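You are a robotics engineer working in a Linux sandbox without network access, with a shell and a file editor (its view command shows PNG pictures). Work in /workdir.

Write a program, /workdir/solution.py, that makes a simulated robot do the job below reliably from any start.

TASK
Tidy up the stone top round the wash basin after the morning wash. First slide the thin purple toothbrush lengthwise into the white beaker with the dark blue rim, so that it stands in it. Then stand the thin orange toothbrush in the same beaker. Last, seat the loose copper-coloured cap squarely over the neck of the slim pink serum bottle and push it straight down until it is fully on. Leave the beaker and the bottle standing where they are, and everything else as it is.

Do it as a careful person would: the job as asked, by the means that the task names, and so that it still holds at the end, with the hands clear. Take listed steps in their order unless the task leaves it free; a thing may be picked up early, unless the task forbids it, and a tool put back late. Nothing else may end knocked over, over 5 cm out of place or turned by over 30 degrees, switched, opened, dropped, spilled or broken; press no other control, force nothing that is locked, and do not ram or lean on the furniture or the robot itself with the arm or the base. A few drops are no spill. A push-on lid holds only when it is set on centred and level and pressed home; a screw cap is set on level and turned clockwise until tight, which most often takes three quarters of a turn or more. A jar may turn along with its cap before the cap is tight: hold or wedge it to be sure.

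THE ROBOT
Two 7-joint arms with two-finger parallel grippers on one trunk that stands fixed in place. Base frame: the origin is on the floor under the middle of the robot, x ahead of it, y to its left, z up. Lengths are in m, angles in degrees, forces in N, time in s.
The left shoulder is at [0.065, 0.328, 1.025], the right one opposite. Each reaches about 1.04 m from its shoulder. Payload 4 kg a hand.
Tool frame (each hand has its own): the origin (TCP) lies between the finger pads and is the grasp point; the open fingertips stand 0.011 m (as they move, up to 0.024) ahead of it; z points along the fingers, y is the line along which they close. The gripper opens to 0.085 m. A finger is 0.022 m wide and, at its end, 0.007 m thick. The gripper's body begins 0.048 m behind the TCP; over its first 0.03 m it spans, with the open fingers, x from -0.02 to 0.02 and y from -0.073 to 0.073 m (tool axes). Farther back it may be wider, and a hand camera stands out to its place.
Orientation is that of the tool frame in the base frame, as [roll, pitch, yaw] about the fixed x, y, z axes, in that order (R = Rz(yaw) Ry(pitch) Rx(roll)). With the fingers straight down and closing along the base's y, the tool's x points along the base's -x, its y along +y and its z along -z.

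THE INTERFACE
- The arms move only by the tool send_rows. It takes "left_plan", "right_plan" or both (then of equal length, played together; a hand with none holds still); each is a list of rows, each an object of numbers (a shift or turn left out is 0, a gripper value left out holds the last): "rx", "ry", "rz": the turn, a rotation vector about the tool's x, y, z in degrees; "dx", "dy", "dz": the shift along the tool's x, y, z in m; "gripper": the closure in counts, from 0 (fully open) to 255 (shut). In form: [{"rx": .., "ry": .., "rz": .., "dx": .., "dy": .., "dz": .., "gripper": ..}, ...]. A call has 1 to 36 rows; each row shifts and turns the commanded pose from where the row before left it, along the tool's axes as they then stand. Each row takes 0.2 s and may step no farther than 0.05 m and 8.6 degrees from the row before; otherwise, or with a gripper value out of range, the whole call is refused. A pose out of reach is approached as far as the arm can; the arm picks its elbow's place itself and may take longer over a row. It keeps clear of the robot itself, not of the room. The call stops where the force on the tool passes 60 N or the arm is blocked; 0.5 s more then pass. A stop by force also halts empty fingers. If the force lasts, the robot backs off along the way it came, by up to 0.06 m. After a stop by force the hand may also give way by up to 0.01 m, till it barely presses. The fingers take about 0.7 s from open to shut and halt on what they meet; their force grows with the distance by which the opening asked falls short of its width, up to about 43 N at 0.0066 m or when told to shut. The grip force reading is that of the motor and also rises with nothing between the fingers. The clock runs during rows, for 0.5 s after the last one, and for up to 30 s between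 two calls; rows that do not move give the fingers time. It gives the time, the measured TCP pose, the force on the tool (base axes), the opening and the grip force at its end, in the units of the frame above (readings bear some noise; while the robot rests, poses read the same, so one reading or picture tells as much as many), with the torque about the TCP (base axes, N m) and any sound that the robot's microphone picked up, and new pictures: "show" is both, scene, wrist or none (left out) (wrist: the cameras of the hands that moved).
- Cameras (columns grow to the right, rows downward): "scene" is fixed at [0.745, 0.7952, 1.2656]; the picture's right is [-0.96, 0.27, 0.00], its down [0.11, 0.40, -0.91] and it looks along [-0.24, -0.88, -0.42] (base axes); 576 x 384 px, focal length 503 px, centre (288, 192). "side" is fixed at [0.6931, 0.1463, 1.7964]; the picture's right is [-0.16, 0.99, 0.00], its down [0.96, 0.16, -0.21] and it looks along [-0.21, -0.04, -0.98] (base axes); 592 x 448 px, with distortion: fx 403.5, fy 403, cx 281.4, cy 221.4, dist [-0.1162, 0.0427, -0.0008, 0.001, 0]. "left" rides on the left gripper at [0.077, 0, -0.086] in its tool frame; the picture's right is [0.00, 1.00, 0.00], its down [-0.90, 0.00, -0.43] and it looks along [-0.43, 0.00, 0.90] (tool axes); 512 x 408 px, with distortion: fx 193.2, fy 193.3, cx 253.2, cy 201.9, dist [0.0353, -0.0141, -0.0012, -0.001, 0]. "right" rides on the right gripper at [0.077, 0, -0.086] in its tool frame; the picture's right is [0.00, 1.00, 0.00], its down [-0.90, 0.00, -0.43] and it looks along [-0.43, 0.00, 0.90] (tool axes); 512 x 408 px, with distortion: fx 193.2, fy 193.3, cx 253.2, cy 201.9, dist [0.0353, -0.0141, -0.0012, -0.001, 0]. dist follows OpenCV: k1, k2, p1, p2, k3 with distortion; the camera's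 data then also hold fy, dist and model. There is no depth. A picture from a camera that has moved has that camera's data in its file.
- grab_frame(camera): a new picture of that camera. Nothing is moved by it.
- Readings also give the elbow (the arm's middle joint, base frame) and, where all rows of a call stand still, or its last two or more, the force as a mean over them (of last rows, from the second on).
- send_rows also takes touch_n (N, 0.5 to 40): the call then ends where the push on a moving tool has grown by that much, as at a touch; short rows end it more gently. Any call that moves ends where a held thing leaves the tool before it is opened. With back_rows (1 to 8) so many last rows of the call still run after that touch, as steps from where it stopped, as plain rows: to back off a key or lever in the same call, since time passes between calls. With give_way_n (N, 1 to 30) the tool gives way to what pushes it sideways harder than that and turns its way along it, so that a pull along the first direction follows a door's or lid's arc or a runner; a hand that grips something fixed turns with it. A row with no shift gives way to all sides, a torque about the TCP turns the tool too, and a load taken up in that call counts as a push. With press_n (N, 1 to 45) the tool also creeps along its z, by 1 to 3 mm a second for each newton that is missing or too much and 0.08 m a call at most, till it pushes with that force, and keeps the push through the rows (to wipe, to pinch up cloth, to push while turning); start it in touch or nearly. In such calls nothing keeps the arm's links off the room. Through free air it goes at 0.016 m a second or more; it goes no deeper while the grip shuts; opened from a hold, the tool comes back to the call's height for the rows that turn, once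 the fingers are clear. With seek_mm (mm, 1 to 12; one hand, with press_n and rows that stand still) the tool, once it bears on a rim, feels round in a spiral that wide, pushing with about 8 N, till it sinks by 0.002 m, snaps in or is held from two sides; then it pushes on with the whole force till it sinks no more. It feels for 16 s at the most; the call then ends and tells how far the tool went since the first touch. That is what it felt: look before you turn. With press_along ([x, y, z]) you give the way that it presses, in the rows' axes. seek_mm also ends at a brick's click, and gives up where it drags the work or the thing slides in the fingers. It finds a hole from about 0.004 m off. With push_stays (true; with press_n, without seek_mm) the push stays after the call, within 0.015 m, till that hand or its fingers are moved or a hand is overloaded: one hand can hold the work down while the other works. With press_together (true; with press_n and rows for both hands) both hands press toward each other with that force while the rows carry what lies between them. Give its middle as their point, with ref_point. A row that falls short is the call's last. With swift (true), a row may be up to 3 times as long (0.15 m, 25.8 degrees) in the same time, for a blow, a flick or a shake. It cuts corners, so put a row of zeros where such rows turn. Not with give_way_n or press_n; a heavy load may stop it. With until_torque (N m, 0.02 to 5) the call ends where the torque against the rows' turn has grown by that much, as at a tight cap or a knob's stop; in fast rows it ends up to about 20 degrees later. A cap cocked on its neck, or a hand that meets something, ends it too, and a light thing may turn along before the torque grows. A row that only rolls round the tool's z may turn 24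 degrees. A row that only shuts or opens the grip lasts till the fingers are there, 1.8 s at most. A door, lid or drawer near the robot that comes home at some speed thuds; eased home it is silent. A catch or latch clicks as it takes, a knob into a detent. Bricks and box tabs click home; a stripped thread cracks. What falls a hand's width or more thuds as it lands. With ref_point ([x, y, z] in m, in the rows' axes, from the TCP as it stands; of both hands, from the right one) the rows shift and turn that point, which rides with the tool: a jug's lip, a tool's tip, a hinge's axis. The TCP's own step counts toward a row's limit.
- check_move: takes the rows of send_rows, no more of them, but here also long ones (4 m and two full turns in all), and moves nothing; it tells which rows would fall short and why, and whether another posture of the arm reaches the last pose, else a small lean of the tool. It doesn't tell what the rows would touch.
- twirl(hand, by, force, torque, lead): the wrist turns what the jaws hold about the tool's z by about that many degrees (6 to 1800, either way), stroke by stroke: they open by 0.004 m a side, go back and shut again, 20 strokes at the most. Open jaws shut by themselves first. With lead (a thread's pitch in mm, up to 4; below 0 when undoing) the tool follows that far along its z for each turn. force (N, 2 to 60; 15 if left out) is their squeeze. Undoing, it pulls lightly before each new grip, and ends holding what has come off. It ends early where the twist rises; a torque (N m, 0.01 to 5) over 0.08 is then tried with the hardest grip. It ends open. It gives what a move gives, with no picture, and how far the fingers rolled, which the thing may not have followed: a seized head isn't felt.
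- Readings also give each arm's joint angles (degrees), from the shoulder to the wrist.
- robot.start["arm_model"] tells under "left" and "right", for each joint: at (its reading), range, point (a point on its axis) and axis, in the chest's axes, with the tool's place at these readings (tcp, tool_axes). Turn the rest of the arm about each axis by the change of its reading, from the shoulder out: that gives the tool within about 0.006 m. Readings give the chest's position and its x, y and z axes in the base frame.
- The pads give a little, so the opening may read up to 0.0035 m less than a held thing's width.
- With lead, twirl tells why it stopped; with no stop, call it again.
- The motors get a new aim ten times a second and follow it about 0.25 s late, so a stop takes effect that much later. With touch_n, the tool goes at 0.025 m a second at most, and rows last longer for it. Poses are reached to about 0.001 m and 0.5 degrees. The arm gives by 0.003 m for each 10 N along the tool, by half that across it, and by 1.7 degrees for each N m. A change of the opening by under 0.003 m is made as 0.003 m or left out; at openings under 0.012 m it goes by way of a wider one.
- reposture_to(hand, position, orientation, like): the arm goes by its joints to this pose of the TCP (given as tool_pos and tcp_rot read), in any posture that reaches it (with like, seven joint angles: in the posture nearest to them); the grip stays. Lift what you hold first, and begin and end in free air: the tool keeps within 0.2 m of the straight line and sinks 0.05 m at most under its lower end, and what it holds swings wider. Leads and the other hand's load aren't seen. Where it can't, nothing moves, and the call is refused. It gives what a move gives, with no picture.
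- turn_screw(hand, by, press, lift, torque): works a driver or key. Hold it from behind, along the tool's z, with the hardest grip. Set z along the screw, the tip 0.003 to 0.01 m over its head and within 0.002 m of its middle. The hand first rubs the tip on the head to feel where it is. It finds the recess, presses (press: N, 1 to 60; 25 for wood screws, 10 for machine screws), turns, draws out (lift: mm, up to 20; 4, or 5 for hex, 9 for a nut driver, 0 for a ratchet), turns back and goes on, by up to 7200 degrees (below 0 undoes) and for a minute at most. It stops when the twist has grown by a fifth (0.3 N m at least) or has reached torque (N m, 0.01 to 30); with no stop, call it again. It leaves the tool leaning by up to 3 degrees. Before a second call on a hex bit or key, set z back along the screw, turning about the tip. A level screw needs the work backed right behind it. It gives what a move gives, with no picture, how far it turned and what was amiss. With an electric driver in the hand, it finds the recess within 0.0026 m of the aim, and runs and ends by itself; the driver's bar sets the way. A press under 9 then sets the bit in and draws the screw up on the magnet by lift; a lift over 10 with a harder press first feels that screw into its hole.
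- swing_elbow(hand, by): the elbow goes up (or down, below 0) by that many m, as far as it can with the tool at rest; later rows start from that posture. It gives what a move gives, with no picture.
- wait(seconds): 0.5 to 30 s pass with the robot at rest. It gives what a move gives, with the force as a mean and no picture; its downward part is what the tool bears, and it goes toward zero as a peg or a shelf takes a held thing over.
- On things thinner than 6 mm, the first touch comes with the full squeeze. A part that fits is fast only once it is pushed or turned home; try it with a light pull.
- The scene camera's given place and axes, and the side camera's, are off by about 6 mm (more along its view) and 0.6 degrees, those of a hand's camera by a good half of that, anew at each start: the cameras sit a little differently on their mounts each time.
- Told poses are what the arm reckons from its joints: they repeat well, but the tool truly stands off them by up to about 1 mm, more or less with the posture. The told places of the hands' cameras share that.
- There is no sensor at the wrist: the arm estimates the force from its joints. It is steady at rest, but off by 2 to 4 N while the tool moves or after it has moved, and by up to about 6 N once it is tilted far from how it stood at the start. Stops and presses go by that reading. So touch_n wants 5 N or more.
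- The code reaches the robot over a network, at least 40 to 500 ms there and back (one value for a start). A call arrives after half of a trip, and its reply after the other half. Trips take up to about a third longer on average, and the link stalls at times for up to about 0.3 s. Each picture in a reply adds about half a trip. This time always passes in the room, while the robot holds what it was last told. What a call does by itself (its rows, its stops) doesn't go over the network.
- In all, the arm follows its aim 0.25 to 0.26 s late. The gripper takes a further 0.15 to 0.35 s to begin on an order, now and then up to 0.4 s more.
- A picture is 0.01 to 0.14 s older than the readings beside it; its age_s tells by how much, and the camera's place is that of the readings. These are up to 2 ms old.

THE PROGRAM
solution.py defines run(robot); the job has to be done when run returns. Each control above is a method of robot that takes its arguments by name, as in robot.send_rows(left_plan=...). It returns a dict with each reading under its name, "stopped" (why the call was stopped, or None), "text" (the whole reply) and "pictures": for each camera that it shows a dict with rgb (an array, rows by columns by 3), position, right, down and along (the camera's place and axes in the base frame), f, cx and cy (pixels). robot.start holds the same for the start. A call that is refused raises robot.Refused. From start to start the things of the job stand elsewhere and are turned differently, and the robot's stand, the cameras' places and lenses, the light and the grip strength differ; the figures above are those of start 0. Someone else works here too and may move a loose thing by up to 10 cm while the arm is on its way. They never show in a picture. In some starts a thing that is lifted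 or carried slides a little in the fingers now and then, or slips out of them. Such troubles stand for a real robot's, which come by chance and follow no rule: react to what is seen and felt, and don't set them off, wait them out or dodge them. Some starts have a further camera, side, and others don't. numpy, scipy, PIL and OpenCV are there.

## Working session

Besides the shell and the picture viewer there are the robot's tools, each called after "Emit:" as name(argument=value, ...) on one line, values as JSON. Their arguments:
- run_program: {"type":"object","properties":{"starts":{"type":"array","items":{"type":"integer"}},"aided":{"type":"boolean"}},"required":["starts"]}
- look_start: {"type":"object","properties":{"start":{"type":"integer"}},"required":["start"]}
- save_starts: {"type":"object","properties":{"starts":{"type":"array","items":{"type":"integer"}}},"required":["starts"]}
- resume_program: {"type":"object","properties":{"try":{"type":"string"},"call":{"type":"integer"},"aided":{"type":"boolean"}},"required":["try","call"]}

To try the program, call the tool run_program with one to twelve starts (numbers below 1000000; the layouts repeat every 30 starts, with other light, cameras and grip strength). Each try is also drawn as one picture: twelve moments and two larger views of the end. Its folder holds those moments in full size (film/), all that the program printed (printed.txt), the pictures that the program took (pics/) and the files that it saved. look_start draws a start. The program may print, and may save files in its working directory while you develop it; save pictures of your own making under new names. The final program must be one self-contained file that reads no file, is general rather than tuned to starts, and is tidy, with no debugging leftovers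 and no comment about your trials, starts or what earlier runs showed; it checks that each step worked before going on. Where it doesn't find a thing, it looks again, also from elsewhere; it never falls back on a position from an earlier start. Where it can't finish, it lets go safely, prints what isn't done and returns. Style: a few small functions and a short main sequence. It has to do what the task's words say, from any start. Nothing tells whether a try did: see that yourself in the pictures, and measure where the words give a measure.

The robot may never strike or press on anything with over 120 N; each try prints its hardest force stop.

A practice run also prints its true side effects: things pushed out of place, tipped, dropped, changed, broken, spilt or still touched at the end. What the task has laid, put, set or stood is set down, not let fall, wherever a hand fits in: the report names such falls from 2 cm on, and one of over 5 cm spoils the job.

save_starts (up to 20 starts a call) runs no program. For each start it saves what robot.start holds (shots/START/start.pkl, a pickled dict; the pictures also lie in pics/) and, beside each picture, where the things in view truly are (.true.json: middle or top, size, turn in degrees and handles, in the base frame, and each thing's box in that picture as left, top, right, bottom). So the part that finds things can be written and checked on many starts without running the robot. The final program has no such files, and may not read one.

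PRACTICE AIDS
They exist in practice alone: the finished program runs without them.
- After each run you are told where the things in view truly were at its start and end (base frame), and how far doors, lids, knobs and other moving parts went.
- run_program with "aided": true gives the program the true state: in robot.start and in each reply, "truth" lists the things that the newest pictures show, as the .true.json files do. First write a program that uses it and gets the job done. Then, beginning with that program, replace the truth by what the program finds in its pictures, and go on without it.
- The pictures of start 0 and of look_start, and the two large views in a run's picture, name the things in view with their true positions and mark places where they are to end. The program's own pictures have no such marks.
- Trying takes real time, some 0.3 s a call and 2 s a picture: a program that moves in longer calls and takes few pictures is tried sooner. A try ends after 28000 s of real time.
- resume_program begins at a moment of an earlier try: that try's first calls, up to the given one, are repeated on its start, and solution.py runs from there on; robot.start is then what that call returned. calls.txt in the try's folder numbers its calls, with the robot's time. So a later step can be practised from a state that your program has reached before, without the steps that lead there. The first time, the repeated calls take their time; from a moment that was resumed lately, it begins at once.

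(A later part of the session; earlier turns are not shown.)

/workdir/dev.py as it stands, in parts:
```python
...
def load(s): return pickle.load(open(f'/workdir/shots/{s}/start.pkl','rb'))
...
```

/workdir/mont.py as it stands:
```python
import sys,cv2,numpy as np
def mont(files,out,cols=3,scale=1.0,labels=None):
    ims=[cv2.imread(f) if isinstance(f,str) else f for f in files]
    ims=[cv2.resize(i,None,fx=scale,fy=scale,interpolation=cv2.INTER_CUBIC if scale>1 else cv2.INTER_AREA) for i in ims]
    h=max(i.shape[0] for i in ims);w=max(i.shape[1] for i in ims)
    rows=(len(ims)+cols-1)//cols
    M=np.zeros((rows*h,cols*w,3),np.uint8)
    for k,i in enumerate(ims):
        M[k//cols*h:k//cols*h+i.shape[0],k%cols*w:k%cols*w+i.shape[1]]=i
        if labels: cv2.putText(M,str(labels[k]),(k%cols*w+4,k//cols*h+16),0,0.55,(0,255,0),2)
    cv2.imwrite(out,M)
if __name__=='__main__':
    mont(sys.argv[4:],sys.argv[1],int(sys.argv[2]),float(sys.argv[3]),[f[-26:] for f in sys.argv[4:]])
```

View /workdir/tmp/a.png

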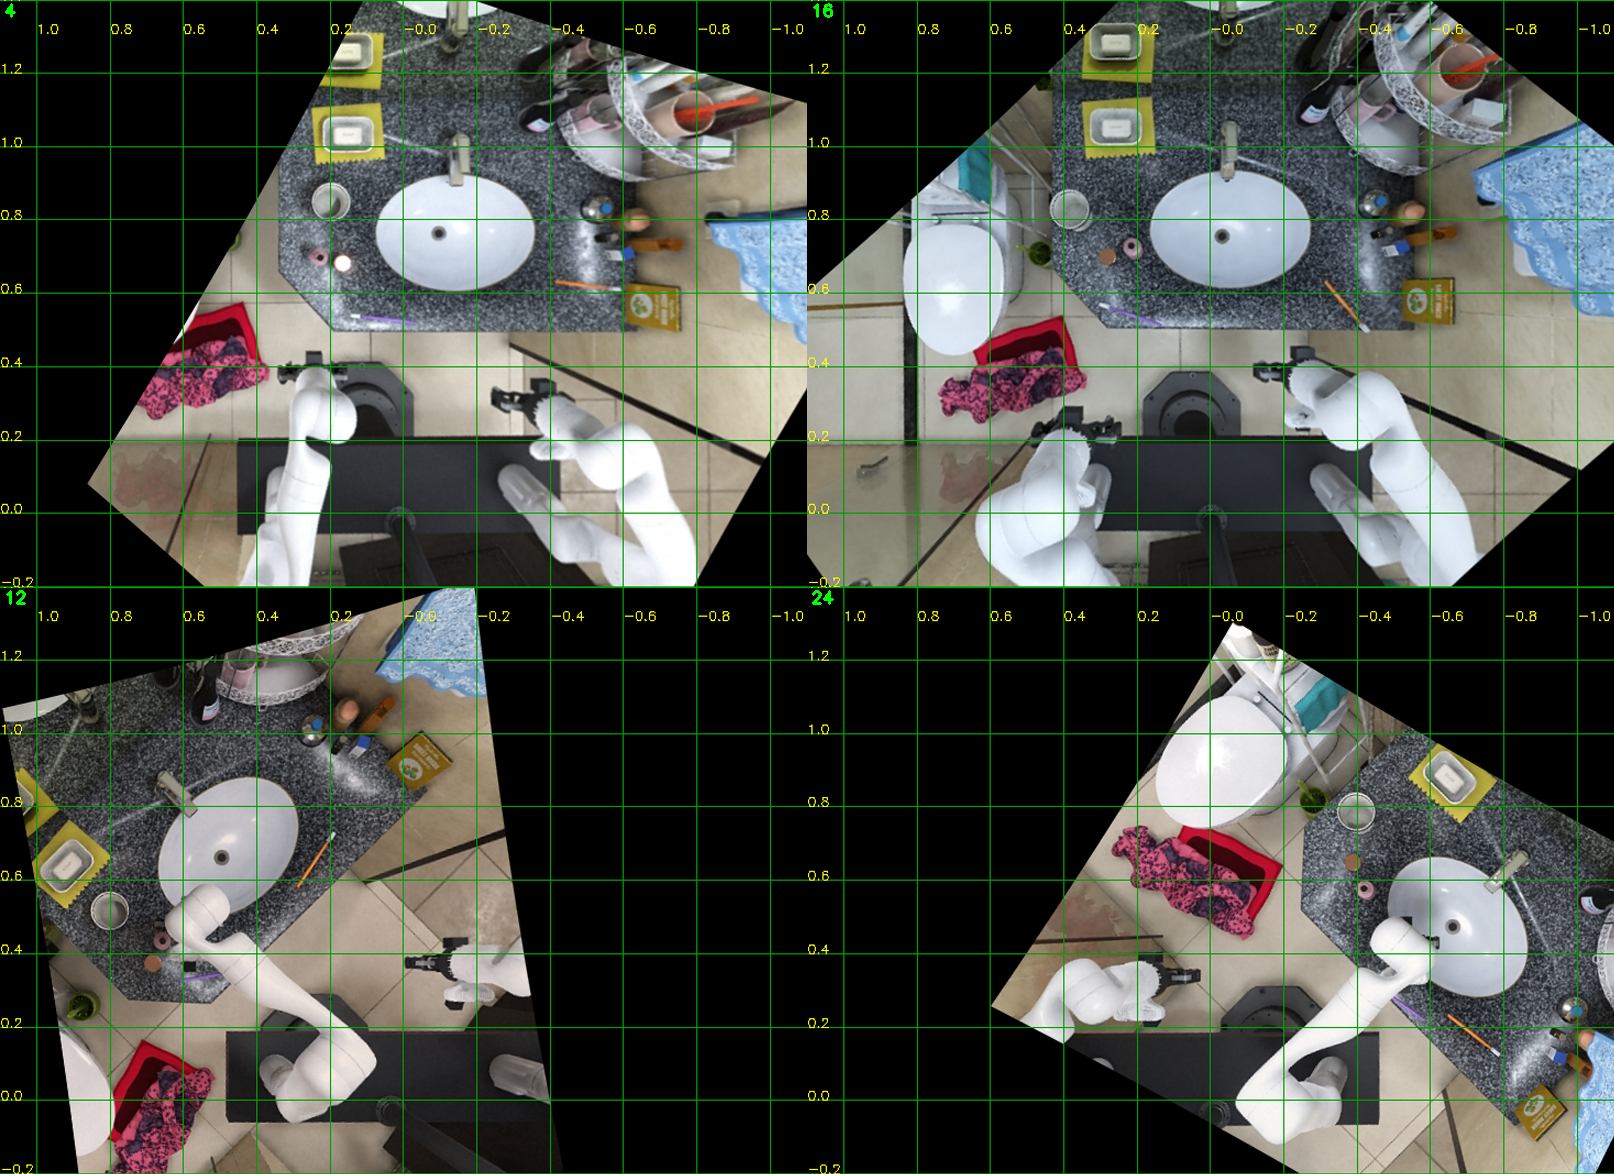

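```bash
cd /workdir; python3 - <<'E'
from dev import *
for s,n,p in [(4,'wall',(0.46,-0.29)),(4,'glass',(0.22,0.53)),(16,'wall',(0.49,-0.2)),(16,'glass',(0.29,0.55)),(24,'glass',(0.45,0.16)),(24,'wall',(0.03,-0.63)),(12,'wall',(0.59,0.11))]:
    c=load(s)['pictures']['side']['position']
    print(s,n,c[:2]+(np.array(p)-c[:2])*c[2]/(c[2]-0.804))
for s in range(0,30):
    st=load(s);print(s,st['left_joint angles'],st['right_joint angles'])
m=load(0)['arm_model']['right'];P=np.array(m['point'])
print(np.linalg.norm(P[3]-P[1]),np.linalg.norm(P[5]-P[3]),np.linalg.norm(P[5]-m['tcp']))
E
cat > lib.py <<'E'
import numpy as np, cv2, pickle
from scipy.spatial.transform import Rotation as Rot
UP=np.array([0,0,1.]);TOP=0.804
SHOULDER={'left':np.array([0.06,0.33,1.025]),'right':np.array([0.06,-0.33,1.025])}
L1,L2,L3=0.4208,0.3143,0.3095
def unit(v): v=np.asarray(v,float);return v/np.linalg.norm(v,axis=-1,keepdims=True)
def heading(deg): a=np.radians(deg);return np.array([np.cos(a),np.sin(a),0])
def frame(x,z):
    z=unit(z);y=unit(np.cross(z,x));return np.stack([np.cross(y,z),y,z],-1)
def turn(axis,deg): return Rot.from_rotvec(unit(axis)*deg,degrees=True).as_matrix()
def posture(hand,p,R):
    d=p-L3*R[:,2]-SHOULDER[hand];r=np.linalg.norm(d)
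    j4=np.pi-np.arccos(np.clip((L1**2+L2**2-r*r)/(2*L1*L2),-1,1))
    j2=np.arccos(d[2]/r)-np.arccos(np.clip((L1**2+r*r-L2**2)/(2*L1*r),-1,1))
    az=np.arctan2(d[1],d[0])
    F=Rot.from_euler('ZY',[az,j2+j4]).as_matrix()
    M=F.T@R@np.diag([-1,-1,1.])
    a=np.arctan2(M[1,2],M[0,2]);b=np.arccos(np.clip(M[2,2],-1,1));c=np.arctan2(M[2,1],-M[2,0])
    if abs(a)>np.radians(110): a-=np.sign(a)*np.pi;b=-b;c-=np.sign(c)*np.pi
    s=-1 if hand=='left' else 1
    return np.degrees([s*az,j2,0,j4,s*a,b,s*c]),r
class Arm:
    def __init__(s,robot,hand,st): s.robot=robot;s.hand=hand;s.st=st
    def upd(s,r):
        s.st['r']=r
        if r.get('truth'): s.st['truth']=r['truth']
        for k,p in (r.get('pictures') or {}).items():
            s.st['log'].append(dict(cam=k,pic=p,truth=r.get('truth'),pose=s.pose(),t=r['t']))
        return r
    def get(s,k): return s.st['r'][s.hand+'_'+k]
    def pose(s): return np.array(s.get('tool_pos')),Rot.from_euler('xyz',s.get('tcp_rot'),degrees=True).as_matrix()
    def send(s,rows,tag='',**k):
        r=s.upd(s.robot.send_rows(**{s.hand+'_plan':rows},**k))
        print(tag,'t',r['t'],r['stopped'],s.get('tool_pos'),s.get('tcp_rot'),'F',s.get('contact_force'),s.get('wrist_torque'),'op',s.get('opening'),s.get('grasp_force'),s.get('joint angles'))
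        return r
    def move(s,p,R=None,step=0.03,ang=7,grip=None,tag='',**k):
        p0,R0=s.pose();R=R0 if R is None else R
        w=Rot.from_matrix(R0.T@R).as_rotvec(degrees=True)
        n=int(max(1,np.ceil(np.linalg.norm(p-p0)/step),np.ceil(np.linalg.norm(w)/ang)));n=min(n,36)
        rows=[]
        for i in range(n):
            Ri=R0@Rot.from_rotvec(w*i/n,degrees=True).as_matrix()
            rows.append(dict(zip(('dx','dy','dz','rx','ry','rz'),map(float,[*(Ri.T@(p-p0)/n),*(w/n)]))))
        if grip is not None: rows[0]['gripper']=grip
        r=s.send(rows,tag,**k);p1,R1=s.pose()
        print('     err',np.round((p1-p)*1000,1),np.round(Rot.from_matrix(R1.T@R).magnitude()*57.3,2));return r
    def jump(s,p,R):
        q,r=posture(s.hand,p,R)
        s.upd(s.robot.reposture_to(hand=s.hand,position=list(map(float,p)),orientation=list(map(float,Rot.from_matrix(R).as_euler('xyz',degrees=True))),like=list(map(float,q))))
        print('jump',s.st['r']['t'],np.round(q),round(r,3),s.get('joint angles'),np.round((s.pose()[0]-p)*1000,1))
    def grip(s,g,**k): return s.send([{'gripper':g}],'grip',**k)
E
cat > exp1.py <<'E'
def run(robot):
    st={'r':robot.start,'truth':robot.start['truth'],'log':[]}
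    try: go(robot,st)
    finally: pickle.dump(st['log'],open('log.pkl','wb'))
def go(robot,st):
    L=Arm(robot,'left',st);Rt=Arm(robot,'right',st)
    T=st['truth'];print(T)
    b=[t for t in T if t['name']=='toothbrush'][0]
    cup=np.array([t for t in T if t['name']=='white beaker'][0]['top'])
    cap=np.array([t for t in T if t['name']=='serum cap'][0]['centre'])
    bot=np.array([t for t in T if t['name']=='serum bottle'][0]['centre'])
    Rt.jump(np.array([0.33,-0.33,1.12]),frame([1,0,0],-UP))
    L.jump(np.array([0.33,0.33,1.12]),frame([1,0,0],-UP))
    d=heading(-25)
    L.move(np.array([0.58,0.1,1.15]),frame(d,d-UP),show='both',tag='survey')
    print(st['r']['text'])
    u=heading(b['yaw']);c=np.array(b['centre'])
    g=c+0.035*u;g[2]=TOP+0.026
    R=frame(u,-UP)
    L.move(g+UP*0.2,R,grip=130,show='wrist')
    L.move(g+UP*0.14,R,show='wrist')
    L.move(g+UP*0.0,R,step=0.015,show='both')
    L.grip(255,show='both')
    L.move(g+UP*0.25,show='both')
    d=heading(-40)
    ax=unit(UP+0.2*d)
    R2=frame(ax,d-0.2*UP)
    tail=R.T@(c-0.09*u-0.003*UP-g)
    p=cup-0.012*d-R2@tail
    L.move(p+ax*0.13,R2,show='both')
    L.move(p+ax*0.02,R2,step=0.015)
    L.move(p-ax*0.01,R2,step=0.002,touch_n=5,show='both')
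    print(st['r']['text'])
    L.grip(150,show='both')
    L.move(L.pose()[0]-R2[:,2]*0.08+UP*0.05,show='both')
    L.move(L.pose()[0]+UP*0.1,grip=0)
    d=heading(-10);R=frame(d,0.6*d-UP)
    g=cap.copy();g[2]=TOP+0.042
    L.move(g+UP*0.16,R,show='wrist')
    L.move(g+UP*0.08,R,show='wrist')
    L.move(g,R,step=0.015,show='wrist')
    L.grip(255,show='both')
    L.move(g+UP*0.16,R,show='wrist')
    h=bot.copy();h[2]=g[2]+0.135
    L.move(h+UP*0.025-0.05*d,R,show='wrist')
    L.move(h+UP*0.025,R,show='both')
    L.move(h+UP*0.005,R)
    L.move(h-UP*0.06,R,step=0.002,touch_n=6,show='both')
    print(st['r']['text'])
    L.send([{}]*10,'press',press_n=30,press_along=list(map(float,-R[2])),show='both')
    print(st['r']['text'])
    L.send([{}]*10,'press',press_n=45,press_along=list(map(float,-R[2])),show='both')
    print(st['r']['text']);print(st['truth'])
    L.grip(0)
    L.move(L.pose()[0]+UP*0.1-0.05*d,show='both');print(st['truth'])
E
cat lib.py exp1.py > solution.py
```

```text
4 wall [ 0.28924461 -0.64932571]
4 glass [-0.09048023  0.64806749]
16 wall [ 0.40636964 -0.450245  ]
16 glass [0.06279821 0.83814786]
24 glass [0.43411416 0.54705187]
24 wall [-0.21755434 -0.67870554]
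12 wall [ 0.70665409 -0.20618946]
0 [113.9, -23.4, 71.7, 85.9, 22.7, 101.0, 140.7] [44.1, 17.2, 0.6, 78.6, -0.2, 84.1, 136.4]
1 [-42.2, 14.3, -74.0, 83.2, 13.8, 92.6, 149.3] [33.8, 7.1, -1.4, 76.3, 0.0, 96.6, 144.8]
2 [-20.7, 2.3, 14.3, 96.7, -0.6, 81.0, -144.9] [48.2, 22.8, 0.3, 76.9, -0.1, 80.3, 132.1]
3 [-1.1, 12.5, -29.8, 80.1, 6.2, 89.0, 151.9] [-3.4, 15.1, -36.3, 80.0, 8.9, 87.8, 147.7]
4 [-12.3, 17.1, -28.8, 82.4, 8.2, 82.6, 163.4] [1.6, 14.9, -30.9, 75.5, 7.6, 91.6, 148.5]
5 [2.4, 9.4, 29.9, 87.9, -4.8, 83.9, -152.4] [47.0, 20.3, 0.9, 71.3, -0.3, 88.3, 133.8]
6 [-11.4, 17.3, -28.4, 80.8, 8.2, 84.0, 163.0] [15.9, 21.4, -22.4, 76.9, 8.0, 83.2, 142.2]
7 [-13.0, 11.1, -41.0, 74.5, 7.3, 97.0, 153.5] [105.3, -28.9, 69.3, 92.9, 27.2, 97.3, 145.1]
8 [-19.1, 10.0, -44.5, 85.9, 7.0, 86.9, 154.8] [21.0, 22.8, -19.0, 70.3, 7.3, 88.0, 141.2]
9 [-17.3, 23.5, 29.9, 69.2, -11.5, 90.1, -134.8] [51.2, 27.1, 0.4, 49.8, -0.2, 103.2, 129.0]
10 [119.6, -25.5, 87.7, 78.5, 26.1, 101.2, 153.4] [34.7, 9.2, -2.7, 78.6, 0.3, 92.2, 142.3]
11 [-8.2, 12.7, -37.8, 80.3, 7.7, 89.7, 151.1] [6.1, 18.0, -31.0, 72.0, 9.1, 92.3, 144.6]
12 [-19.6, 23.4, 24.6, 72.5, -9.6, 86.0, -136.9] [50.8, 25.8, 0.2, 72.3, -0.1, 81.9, 129.4]
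13 [13.7, 3.9, -19.8, 81.4, 1.3, 95.0, 146.6] [-18.8, 14.5, -51.7, 81.6, 11.3, 89.2, 147.9]
14 [-38.3, 19.4, -59.7, 82.8, 16.7, 87.2, 159.2] [10.8, 18.2, -25.4, 71.1, 7.6, 92.3, 145.2]
15 [-13.6, 11.6, -40.3, 89.2, 7.5, 81.9, 152.7] [11.1, 19.6, -26.6, 74.5, 8.6, 87.9, 143.3]
16 [-99.7, -22.1, -72.2, 83.2, -21.7, 102.9, -156.3] [13.0, 20.1, -24.3, 77.1, 8.2, 84.5, 143.1]
17 [-11.3, -0.3, 2.8, 84.7, 0.0, 95.5, -166.0] [51.7, 24.8, 2.5, 64.9, -1.1, 90.2, 130.5]
18 [-8.7, 10.2, -34.4, 82.2, 5.7, 89.3, 154.7] [35.6, 6.5, 1.0, 78.1, -0.1, 95.5, 145.2]
19 [-1.9, 9.3, -25.7, 78.5, 4.0, 93.2, 156.7] [41.0, 12.5, 1.4, 76.9, -0.4, 90.7, 140.3]
20 [11.1, 10.9, -13.5, 79.6, 2.5, 89.8, 155.6] [109.3, -33.6, 66.4, 93.0, 31.0, 100.2, 139.0]
21 [28.4, 23.3, 52.1, 79.9, -18.2, 85.5, -157.2] [15.6, 20.4, -22.7, 70.2, 7.7, 90.8, 142.9]
22 [4.5, 3.9, -10.6, 80.6, 0.7, 95.5, 165.0] [32.2, 4.2, -0.6, 78.9, 0.1, 96.8, 147.2]
23 [-39.0, 23.7, -65.6, 86.0, 21.5, 84.2, 153.1] [15.0, 20.6, -23.6, 71.7, 8.1, 89.3, 142.7]
24 [49.7, 23.8, 0.6, 65.9, -0.2, 90.3, 130.8] [-0.6, 18.5, 41.5, 75.7, -12.2, 90.1, -139.5]
25 [-21.3, 3.8, -36.5, 88.6, 2.4, 88.4, 164.9] [22.0, 23.0, -16.1, 77.8, 6.3, 80.1, 142.0]
26 [-56.3, 18.1, -90.6, 87.9, 18.3, 92.2, 146.5] [22.6, 23.2, -17.1, 70.7, 6.7, 87.0, 141.3]
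27 [2.6, 17.6, -34.4, 71.9, 9.9, 93.4, 144.8] [-26.7, 18.1, -62.6, 89.5, 16.2, 82.1, 143.0]
28 [-43.6, 19.8, -64.6, 85.5, 17.8, 85.8, 159.1] [23.3, 22.3, -15.2, 65.7, 5.7, 92.6, 142.9]
29 [-17.6, 21.2, -59.8, 83.1, 18.2, 86.0, 138.3] [0.5, 16.3, -33.6, 79.8, 9.0, 86.5, 146.4]
0.42081524449572877 0.3143884380825732 0.30950014539576554
```

Emit:
run_program(starts=[0], aided=true)

```text
start 0: the program ran to its end; ended at 76 s after 27 calls; force stops 0; side effects: none; picture: runs/003_start0/film.png
truly, at the start (base frame, m): toothbrush middle [0.625, 0.152, 0.812], turned -2.0 degrees; white beaker top [0.801, 0.227, 0.808], turned -81.0 degrees; toothbrush middle [0.509, -0.111, 0.812], turned -96.0 degrees; serum bottle middle [0.678, 0.222, 0.871], turned -158.0 degrees; serum cap middle [0.651, 0.3, 0.831], turned -90.0 degrees
truly, at the end (base frame, m): toothbrush middle [0.814, 0.213, 0.887], turned -34.0 degrees; white beaker top [0.801, 0.227, 0.808], turned -81.0 degrees; toothbrush middle [0.509, -0.111, 0.812], turned -96.0 degrees; serum bottle middle [0.678, 0.221, 0.871], turned -157.0 degrees; serum cap middle [0.678, 0.221, 0.937], turned -88.0 degrees; toothbrush beaker middle [0.801, 0.227, 0.857], turned -81.0 degrees; soap bar middle [0.994, 0.279, 0.824], turned -90.0 degrees; soap dish middle [0.994, 0.279, 0.825], turned -90.0 degrees; face mask sachet middle [0.572, -0.578, 0.878], turned 180.0 degrees; silicone soap mat middle [1.006, 0.275, 0.806], turned -86.0 degrees; face mask sachet middle [0.575, -0.587, 0.879], turned 180.0 degrees; switch box cover middle [0.685, -0.554, 1.219], turned to -0.0 degrees (shut 0.0, open 120.0)
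truly, parts that move: switch box cover turns from 0 (shut) to 120 (open) degrees: -0 at the start, -0 to -0 on the way, -0 at the end; basin tap lever turns from 0 (shut) to 25 (open) degrees: -0 at the start, -0 to -0 on the way, -0 at the end; vanity left door turns from 0 (shut) to 100 (open) degrees: 0 at the start, 0 to 0 on the way, 0 at the end
989, -0.083, 0.9], 'handles': [[0.93, -0.083, 0.918]], 'moves': 'turns', 'axis': [0.0, 1.0, 0.0], 'pivot': [1.012, -0.083, 0.884], 'now': -0.0, 'shut_open': [0.0, 25.0]}, {'name': 'switch box cover', 'centre': [0.685, -0.554, 1.219], 'handles': [[0.685, -0.549, 1.167]], 'moves': 'turns', 'axis': [1.0, 0.0, 0.0], 'pivot': [0.685, -0.568, 1.273], 'now': -0.0, 'shut_open': [0.0, 120.0]}]
grip t 73.9 None [0.6849, 0.2201, 0.9354] [-179.9, -33.1, -10.3] F [-2.0, 0.7, -0.9] [0.03, -0.21, 0.12] op 0.0851 0.0 [7.2, 31.0, -3.8, 96.4, 5.5, 19.6, -4.3]
 t 75.4 None [0.6327, 0.2303, 0.998] [179.7, -31.0, -10.0] F [-1.6, 1.4, -0.5] [0.01, -0.08, -0.07] op 0.0851 0.1 [4.9, 20.9, -6.1, 98.8, 3.9, 29.4, -2.8]
     err [ -3.    1.5 -37.4] 2.13
[{'name': 'toothbrush', 'centre': [0.814, 0.213, 0.887], 'size': [0.18, 0.011, 0.016], 'yaw': -34.0, 'tilt': 55, 'foot_top_z': [0.808, 0.965]}, {'name': 'white beaker', 'top': [0.801, 0.227, 0.808], 'size': [0.055, 0.055], 'yaw': -81.0}, {'name': 'toothbrush', 'centre': [0.509, -0.111, 0.812], 'size': [0.18, 0.011, 0.016], 'yaw': -96.0, 'tilt': 0, 'foot_top_z': [0.804, 0.82]}, {'name': 'serum bottle', 'centre': [0.678, 0.221, 0.871], 'size': [0.044, 0.044, 0.135], 'yaw': -157.0, 'tilt': 0, 'foot_top_z': [0.804, 0.939]}, {'name': 'serum cap', 'centre': [0.678, 0.221, 0.937], 'size': [0.044, 0.044, 0.055], 'yaw': -88.0, 'tilt': 0, 'foot_top_z': [0.909, 0.964]}, {'name': 'toothbrush beaker', 'centre':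 [0.801, 0.227, 0.857], 'size': [0.096, 0.091, 0.105], 'yaw': -81.0, 'tilt': 0, 'foot_top_z': [0.804, 0.909]}, {'name': 'soap bar', 'centre': [0.994, 0.279, 0.824], 'size': [0.078, 0.05, 0.024], 'yaw': -90.0, 'tilt': 0, 'foot_top_z': [0.812, 0.836]}, {'name': 'soap dish', 'centre': [0.994, 0.279, 0.825], 'size': [0.135, 0.095, 0.034], 'yaw': -90.0, 'tilt': 0, 'foot_top_z': [0.808, 0.842]}, {'name': 'face mask sachet', 'centre': [0.572, -0.578, 0.878], 'size': [0.11, 0.15, 0.005], 'yaw': 180.0, 'tilt': 79, 'foot_top_z': [0.804, 0.952]}, {'name': 'silicone soap mat', 'centre': [1.006, 0.275, 0.806], 'size': [0.19, 0.15, 0.004], 'yaw': -86.0, 'tilt': 0, 'foot_top_z': [0.804, 0.808]}, {'name': 'face mask sachet', 'centre': [0.575, -0.587, 0.879], 'size': [0.11, 0.15, 0.005], 'yaw': 180.0, 'tilt': 82, 'foot_top_z': [0.804, 0.953]}, {'name': 'switch box cover', 'centre': [0.685, -0.554, 1.219], 'handles': [[0.685, -0.549, 1.167]], 'moves': 'turns', 'axis': [1.0, 0.0, 0.0], 'pivot': [0.685, -0.568, 1.273], 'now': -0.0, 'shut_open': [0.0, 120.0]}]
```

```bash
cd /workdir; ls runs/003_start0 runs/003_start0/pics; grep -v "^\[{" runs/003_start0/printed.txt | grep -v -E "^(left_|right_|chest|t:|truth)" | cut -c1-260
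```

```text
runs/003_start0:
calls.txt
film
film.png
log.pkl
pics
printed.txt
solution.py

runs/003_start0/pics:
000_left.json
000_left.png
000_right.json
000_right.png
000_scene.json
000_scene.png
000_side.json
000_side.png
005_left.json
005_left.png
005_scene.json
005_scene.png
006_left.json
006_left.png
007_left.json
007_left.png
008_left.json
008_left.png
008_scene.json
008_scene.png
009_left.json
009_left.png
009_scene.json
009_scene.png
010_left.json
010_left.png
010_scene.json
010_scene.png
011_left.json
011_left.png
011_scene.json
011_scene.png
013_left.json
013_left.png
013_scene.json
013_scene.png
014_left.json
014_left.png
014_scene.json
014_scene.png
015_left.json
015_left.png
015_scene.json
015_scene.png
017_left.json
017_left.png
018_left.json
018_left.png
020_left.json
020_left.png
021_left.json
021_left.png
021_scene.json
021_scene.png
022_left.json
022_left.png
023_left.json
023_left.png
024_left.json
024_left.png
024_scene.json
024_scene.png
026_left.json
026_left.png
026_scene.json
026_scene.png
027_left.json
027_left.png
027_scene.json
027_scene.png
028_left.json
028_left.png
028_scene.json
028_scene.png
030_left.json
030_left.png
030_scene.json
030_scene.png
jump 7.6 [ 0. -6.  0. 99.  0. 87.  0.] 0.486 [1.6, -6.0, 1.8, 98.5, 0.0, 87.6, 0.1] [ 0.1 -0.3  0.2]
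jump 15.6 [-0. -6.  0. 99. -0. 87. -0.] 0.486 [3.3, -6.2, 3.1, 98.7, 0.3, 87.4, -0.3] [-0.2  0.2  0.3]
survey t 18.7 None [0.5802, 0.0992, 1.1488] [179.8, -44.9, -25.1] F [-1.2, 1.0, -0.9] [-0.03, -0.27, -0.07] op 0.0851 0.2 [14.5, 6.5, -9.4, 97.4, -0.6, 31.3, 2.2]
     err [ 0.2 -0.8 -1.2] 0.3
left joints allow a turn about the tool's z of: [230.0, -180.0]
 t 21.1 None [0.6595, 0.1514, 1.0319] [180.0, -0.1, -1.9] F [-1.1, 2.6, 0.8] [-0.37, -0.18, 0.01] op 0.0419 0.1 [15.4, 48.2, -3.7, 35.4, 2.7, 96.4, -15.7]
     err [-0.5  0.6  1.9] 0.14
 t 22.4 None [0.6602, 0.1511, 0.9678] [-180.0, 0.1, -1.9] F [-1.8, 1.3, -0.3] [-0.24, -0.35, 0.14] op 0.0419 0.1 [15.1, 48.4, -3.8, 46.7, 2.8, 85.1, -15.9]
     err [ 0.2  0.3 -2.2] 0.14
 t 25.2 None [0.6596, 0.1508, 0.8301] [-179.9, 0.1, -1.9] F [-2.6, 1.4, -1.1] [-0.18, -0.46, 0.04] op 0.0419 0.0 [15.0, 54.3, -3.4, 60.4, 3.1, 65.5, -16.4]
     err [-0.4  0.   0.1] 0.17
grip t 26.8 None [0.6598, 0.1507, 0.8306] [-179.9, 0.1, -1.9] F [-2.5, 1.3, -1.4] [-0.15, -0.48, -0.01] op 0.0099 42.7 [15.1, 54.3, -3.4, 60.4, 3.1, 65.5, -16.5]
 t 29.4 None [0.6592, 0.1515, 1.0798] [-179.9, 0.2, -1.9] F [-1.9, 0.6, -2.1] [-0.11, -0.34, -0.13] op 0.0099 42.8 [16.0, 51.5, -2.6, 19.6, 2.2, 109.1, -15.1]
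     err [-0.8  0.7 -0.2] 0.1
 t 33.7 None [0.8145, 0.2144, 1.0627] [-179.7, -78.9, -40.4] F [-1.1, 3.4, -1.3] [-0.19, -0.01, -0.16] op 0.0099 42.7 [-42.9, 70.0, -77.1, 85.7, -3.1, 1.7, 72.2]
     err [ 0.2 -1.4  0.5] 0.24
 t 36.9 None [0.7986, 0.2309, 0.955] [-179.6, -78.9, -40.6] F [-1.8, 2.5, -0.7] [-0.01, 0.06, -0.23] op 0.0099 42.7 [-46.2, 84.4, -78.3, 90.6, 5.7, -3.1, 78.2]
     err [0.8 1.2 0.7] 0.31
 t 40.8 None [0.7924, 0.2338, 0.9251] [179.0, -78.5, -38.7] F [-1.7, 3.3, -0.9] [0.06, -0.09, -0.13] op 0.0099 43.2 [-46.9, 87.7, -77.7, 91.9, 7.7, -4.8, 79.2]
     err [-0.9  0.3  0.2] 0.42
left joints allow a turn about the tool's z of: [190.0, -360.0]
grip t 42.2 None [0.7924, 0.2336, 0.9252] [179.1, -78.5, -38.8] F [-1.7, 3.2, -0.9] [0.04, -0.1, -0.13] op 0.0347 0.0 [-46.9, 87.7, -77.7, 91.9, 7.7, -4.8, 79.2]
 t 43.8 None [0.7321, 0.2838, 0.9915] [179.2, -78.4, -38.8] F [-1.3, 2.5, -1.0] [0.12, -0.02, -0.28] op 0.0347 0.0 [-57.9, 78.7, -79.8, 101.8, 5.0, -2.2, 75.2]
     err [-0.2 -0.2  0.6] 0.14
 t 45.5 None [0.7325, 0.2842, 1.091] [178.7, -78.4, -38.4] F [-2.0, 2.8, -1.9] [-0.01, -0.27, -0.33] op 0.0851 0.1 [-58.7, 65.9, -82.6, 98.1, -0.4, 4.1, 67.7]
     err [ 0.4  0.4 -0.5] 0.13
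 t 48.5 None [0.6519, 0.3011, 1.0053] [-179.8, -31.2, -10.5] F [-2.7, 0.9, -0.8] [-0.01, -0.5, 0.04] op 0.0851 0.1 [-7.6, 22.2, -10.5, 95.7, -1.4, 31.6, 10.4]
     err [ 0.9  1.1 -0.7] 0.49
 t 50.6 None [0.6505, 0.2996, 0.9259] [179.8, -30.7, -9.8] F [-2.8, 1.5, -0.5] [0.02, -0.37, 0.03] op 0.0851 0.0 [-6.7, 28.4, -9.8, 102.5, -0.8, 19.1, 9.9]
     err [-0.5 -0.4 -0.1] 0.33
 t 52.6 None [0.6514, 0.2992, 0.8458] [-179.7, -31.1, -10.1] F [-2.3, 0.7, -0.9] [-0.04, -0.28, 0.05] op 0.0851 0.1 [-5.4, 36.6, -8.3, 107.5, 0.1, 5.4, 10.0]
     err [ 0.4 -0.8 -0.2] 0.3
grip t 55.0 None [0.6517, 0.2991, 0.8467] [-179.7, -31.1, -10.1] F [-2.5, 0.8, -0.7] [-0.04, -0.29, 0.04] op 0.0432 42.0 [-5.4, 36.5, -8.4, 107.4, 0.1, 5.5, 9.9]
 t 57.0 None [0.651, 0.3005, 1.0056] [-179.8, -31.1, -10.1] F [-2.2, 1.2, -0.5] [-0.02, -0.3, 0.0] op 0.0432 41.9 [-6.9, 22.1, -9.9, 95.7, -1.1, 31.7, 9.5]
     err [ 0.   0.5 -0.4] 0.22
 t 58.4 None [0.6288, 0.2314, 1.0068] [179.8, -31.1, -9.7] F [-1.6, 1.6, -1.2] [0.0, -0.12, -0.1] op 0.0432 42.5 [5.1, 19.8, -6.0, 98.7, 3.9, 30.5, -3.2]
     err [0.  0.7 0.8] 0.29
 t 59.7 None [0.6779, 0.2214, 1.0046] [179.8, -30.7, -9.8] F [-1.3, 1.6, -1.7] [-0.17, -0.18, -0.06] op 0.0432 42.9 [6.0, 26.2, -5.5, 88.7, 4.3, 34.5, -3.3]
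     err [-0.1 -0.6 -1.4] 0.33
 t 60.7 None [0.6781, 0.2216, 0.9871] [-179.8, -31.0, -10.4] F [-1.7, 0.8, -1.1] [-0.05, -0.29, 0.06] op 0.0432 42.3 [6.2, 27.1, -5.3, 91.0, 4.8, 31.0, -3.3]
     err [ 0.1 -0.4  1.1] 0.34
 t 65.6 stopped in row 21 (left hand): the force on the tool changed by as much as was asked; the commanded pose now lies on the row's line, as far along as the tool got [0.6785, 0.2217, 0.9532] [-179.9, -31.0, -10.3] F [-2.3, 1.0, -0.6] [0.03, -0.24, 0.23] op
     err [ 0.5 -0.3 32.2] 0.27
left joints allow a turn about the tool's z of: [230.0, -220.0]
stopped in row 21 (left hand): the force on the tool changed by as much as was asked; the commanded pose now lies on the row's line, as far along as the tool got
press t 68.4 None [0.6813, 0.2209, 0.9521] [-179.9, -32.5, -10.3] F [-6.9, 2.3, 29.7] [-0.01, 0.28, 0.03] op 0.0432 42.9 [6.6, 29.6, -4.6, 95.1, 5.3, 23.0, -3.9]
left joints allow a turn about the tool's z of: [230.0, -230.0]
heard: snap
press t 71.2 None [0.6843, 0.2202, 0.9354] [-179.9, -33.2, -10.3] F [-10.4, 2.1, 46.0] [0.14, 0.38, 0.12] op 0.0436 42.9 [7.0, 31.2, -4.0, 96.5, 5.6, 19.4, -4.2]
left joints allow a turn about the tool's z of: [230.0, -230.0]
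grip t 73.9 None [0.6849, 0.2201, 0.9354] [-179.9, -33.1, -10.3] F [-2.0, 0.7, -0.9] [0.03, -0.21, 0.12] op 0.0851 0.0 [7.2, 31.0, -3.8, 96.4, 5.5, 19.6, -4.3]
 t 75.4 None [0.6327, 0.2303, 0.998] [179.7, -31.0, -10.0] F [-1.6, 1.4, -0.5] [0.01, -0.08, -0.07] op 0.0851 0.1 [4.9, 20.9, -6.1, 98.8, 3.9, 29.4, -2.8]
     err [ -3.    1.5 -37.4] 2.13
```

View /workdir/runs/003_start0/film.png

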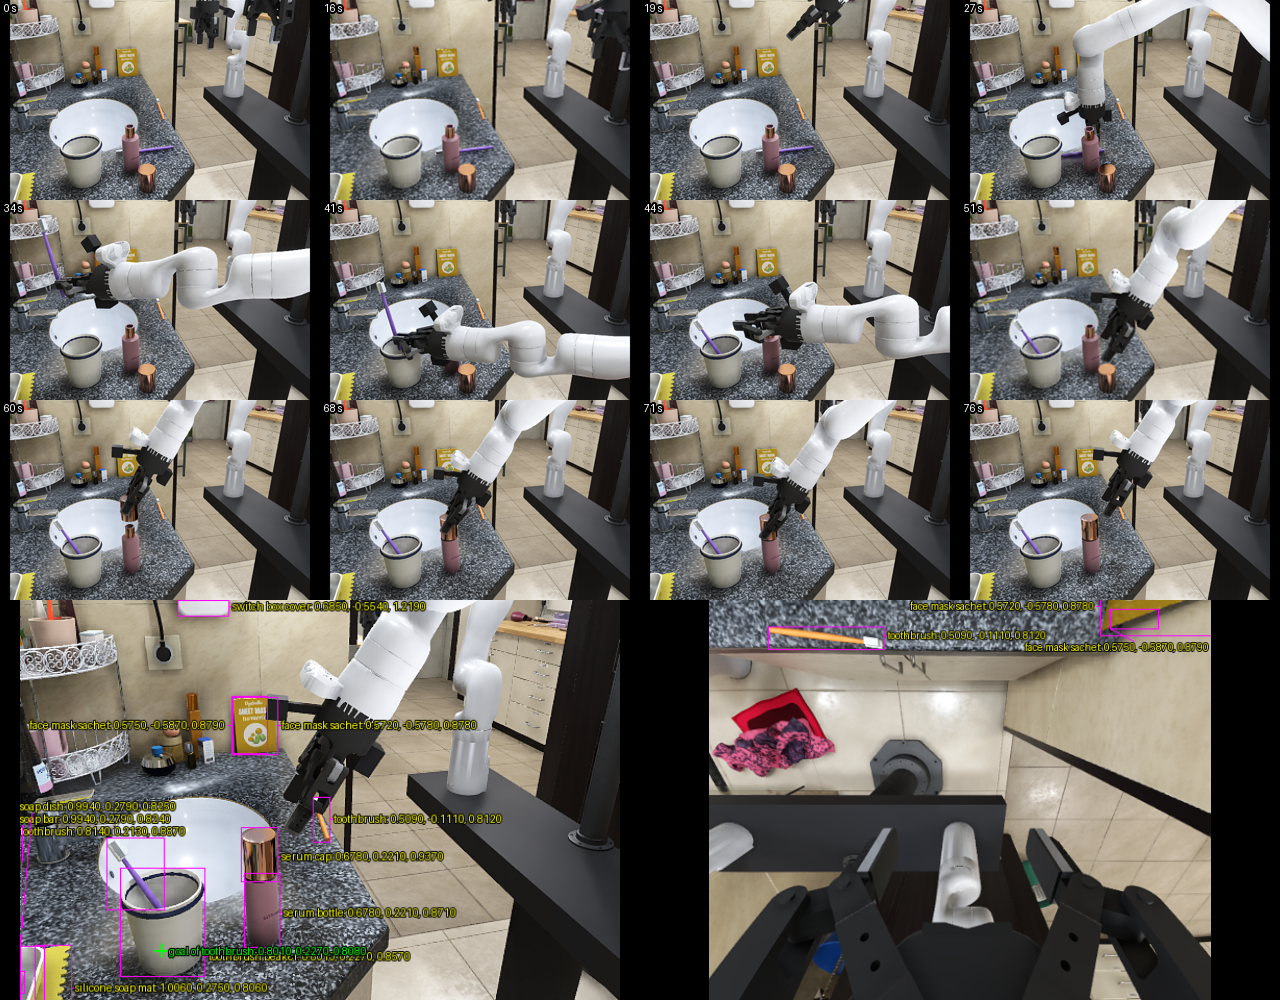

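```bash
cd /workdir
cut -c1-200 runs/003_start0/calls.txt | tail -8; python3 mont.py tmp/a.png 4 0.9 runs/003_start0/pics/{005,006,007,009,011,013,015,017,018,021,023,024,026,028,030,020}_left.png
```

```text
20 58.4 s send_rows
21 59.7 s send_rows
22 60.7 s send_rows
23 65.6 s send_rows
24 68.4 s send_rows
25 71.2 s send_rows
26 73.9 s send_rows
27 75.4 s send_rows
```

View /workdir/tmp/a.png

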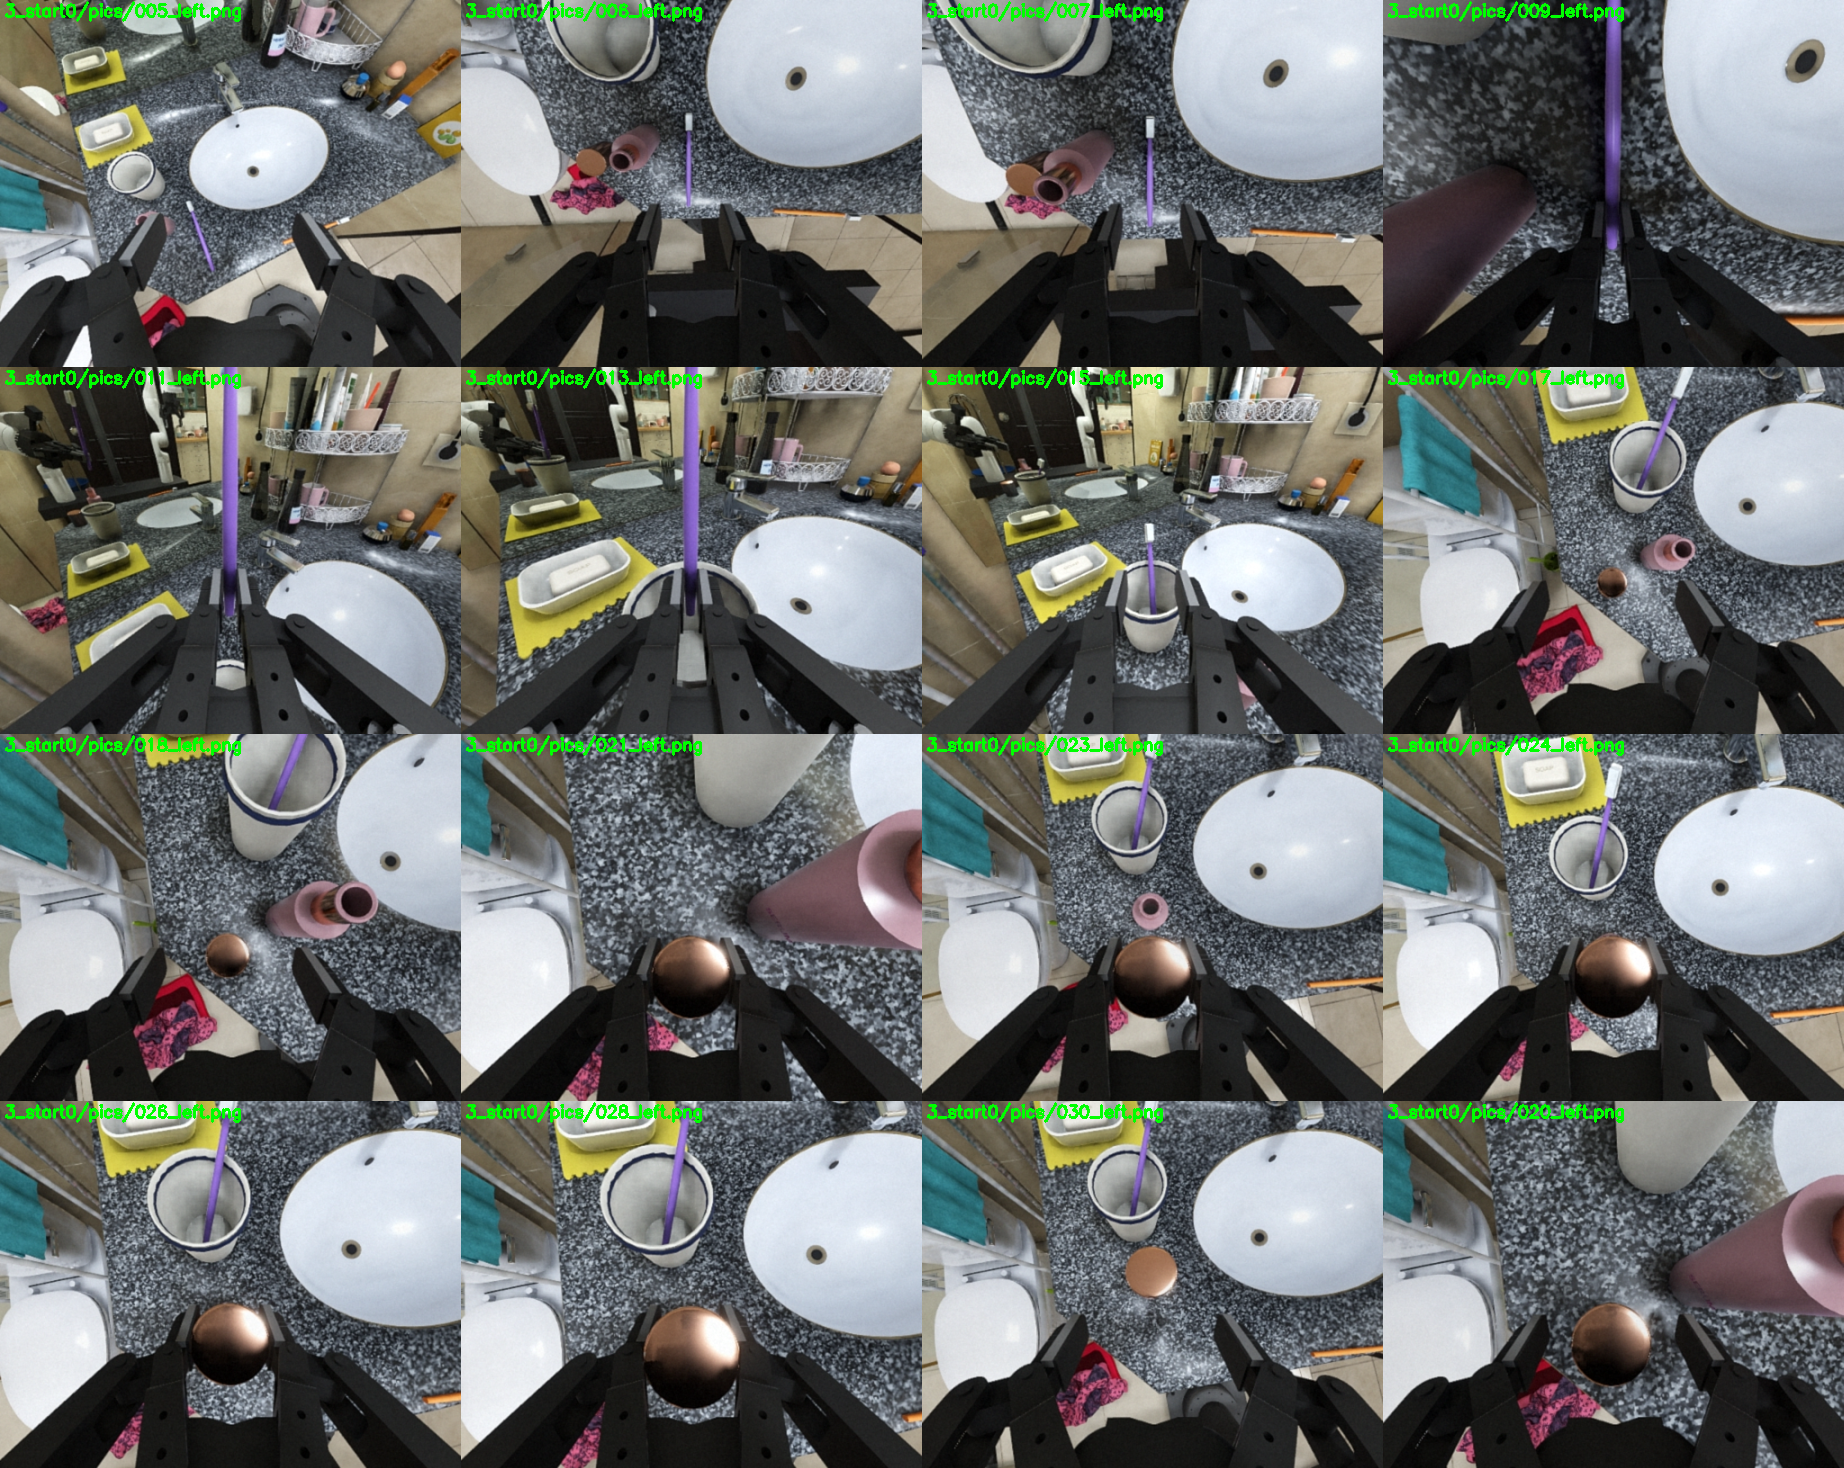

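```bash
cd /workdir; python3 - <<'E'
import pickle
for e in pickle.load(open('runs/003_start0/log.pkl','rb')):
    if e['cam']=='left':
        print(e['t'],e['pose'][0],[(t['name'][-5:],t['centre'],t['yaw'],t['tilt'],t['foot_top_z']) for t in e['truth'] if t['name'] in ('toothbrush','serum cap') and t['centre'][1]>0])
E
python3 mont.py tmp/a.png 3 1 runs/003_start0/pics/{007_left,008_left,009_left,005_scene,008_scene,010_scene}.png
```

```text
18.7 [0.5802 0.0992 1.1488] [('brush', [0.625, 0.152, 0.812], -2.0, 0, [0.804, 0.82]), ('m cap', [0.651, 0.3, 0.831], -90.0, 0, [0.804, 0.859])]
21.1 [0.6595 0.1514 1.0319] [('brush', [0.625, 0.152, 0.812], -2.0, 0, [0.804, 0.82]), ('m cap', [0.651, 0.3, 0.831], -90.0, 0, [0.804, 0.859])]
22.4 [0.6602 0.1511 0.9678] [('brush', [0.625, 0.152, 0.812], -2.0, 0, [0.804, 0.82]), ('m cap', [0.651, 0.3, 0.831], -90.0, 0, [0.804, 0.859])]
25.2 [0.6596 0.1508 0.8301] [('brush', [0.717, 0.152, 0.812], -2.0, 0, [0.804, 0.82]), ('m cap', [0.651, 0.3, 0.831], -90.0, 0, [0.804, 0.859])]
26.8 [0.6598 0.1507 0.8306] [('brush', [0.717, 0.148, 0.812], -2.0, 0, [0.804, 0.82]), ('m cap', [0.651, 0.3, 0.831], -90.0, 0, [0.804, 0.859])]
29.4 [0.6592 0.1515 1.0798] [('brush', [0.715, 0.149, 1.061], -2.0, 0, [1.053, 1.069]), ('m cap', [0.651, 0.3, 0.831], -90.0, 0, [0.804, 0.859])]
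33.7 [0.8145 0.2144 1.0627] [('brush', [0.838, 0.195, 1.116], -41.0, 79, [1.026, 1.206]), ('m cap', [0.651, 0.3, 0.831], -90.0, 0, [0.804, 0.859])]
40.8 [0.7924 0.2338 0.9251] [('brush', [0.817, 0.214, 0.977], -39.0, 78, [0.888, 1.067]), ('m cap', [0.651, 0.3, 0.831], -90.0, 0, [0.804, 0.859])]
42.2 [0.7924 0.2336 0.9252] [('brush', [0.814, 0.213, 0.887], -34.0, 55, [0.808, 0.965]), ('m cap', [0.651, 0.3, 0.831], -90.0, 0, [0.804, 0.859])]
43.8 [0.7321 0.2838 0.9915] [('brush', [0.814, 0.213, 0.887], -34.0, 55, [0.808, 0.965]), ('m cap', [0.651, 0.3, 0.831], -90.0, 0, [0.804, 0.859])]
48.5 [0.6519 0.3011 1.0053] [('brush', [0.814, 0.213, 0.887], -34.0, 55, [0.808, 0.965]), ('m cap', [0.651, 0.3, 0.831], -90.0, 0, [0.804, 0.859])]
50.6 [0.6505 0.2996 0.9259] [('brush', [0.814, 0.213, 0.887], -34.0, 55, [0.808, 0.965]), ('m cap', [0.651, 0.3, 0.831], -90.0, 0, [0.804, 0.859])]
52.6 [0.6514 0.2992 0.8458] [('brush', [0.814, 0.213, 0.887], -34.0, 55, [0.808, 0.965]), ('m cap', [0.651, 0.3, 0.831], -90.0, 0, [0.804, 0.859])]
55.0 [0.6517 0.2991 0.8467] [('brush', [0.814, 0.213, 0.887], -34.0, 55, [0.808, 0.965]), ('m cap', [0.651, 0.299, 0.832], -90.0, 0, [0.804, 0.859])]
57.0 [0.651  0.3005 1.0056] [('brush', [0.814, 0.213, 0.887], -34.0, 55, [0.808, 0.965]), ('m cap', [0.65, 0.3, 0.991], -90.0, 0, [0.963, 1.018])]
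58.4 [0.6288 0.2314 1.0068] [('brush', [0.814, 0.213, 0.887], -34.0, 55, [0.808, 0.965]), ('m cap', [0.627, 0.231, 0.992], -90.0, 0, [0.964, 1.019])]
59.7 [0.6779 0.2214 1.0046] [('brush', [0.814, 0.213, 0.887], -34.0, 55, [0.808, 0.965]), ('m cap', [0.677, 0.221, 0.99], -90.0, 0, [0.962, 1.018])]
65.6 [0.6785 0.2217 0.9532] [('brush', [0.814, 0.213, 0.887], -34.0, 55, [0.808, 0.965]), ('m cap', [0.678, 0.221, 0.938], -90.0, 0, [0.911, 0.966])]
68.4 [0.6813 0.2209 0.9521] [('brush', [0.814, 0.213, 0.887], -34.0, 55, [0.808, 0.965]), ('m cap', [0.68, 0.22, 0.937], -90.0, 0, [0.91, 0.965])]
71.2 [0.6843 0.2202 0.9354] [('brush', [0.814, 0.213, 0.887], -34.0, 55, [0.808, 0.965]), ('m cap', [0.681, 0.22, 0.937], -88.0, 1, [0.909, 0.965])]
75.4 [0.6327 0.2303 0.998 ] [('brush', [0.814, 0.213, 0.887], -34.0, 55, [0.808, 0.965]), ('m cap', [0.678, 0.221, 0.937], -88.0, 0, [0.909, 0.964])]
```

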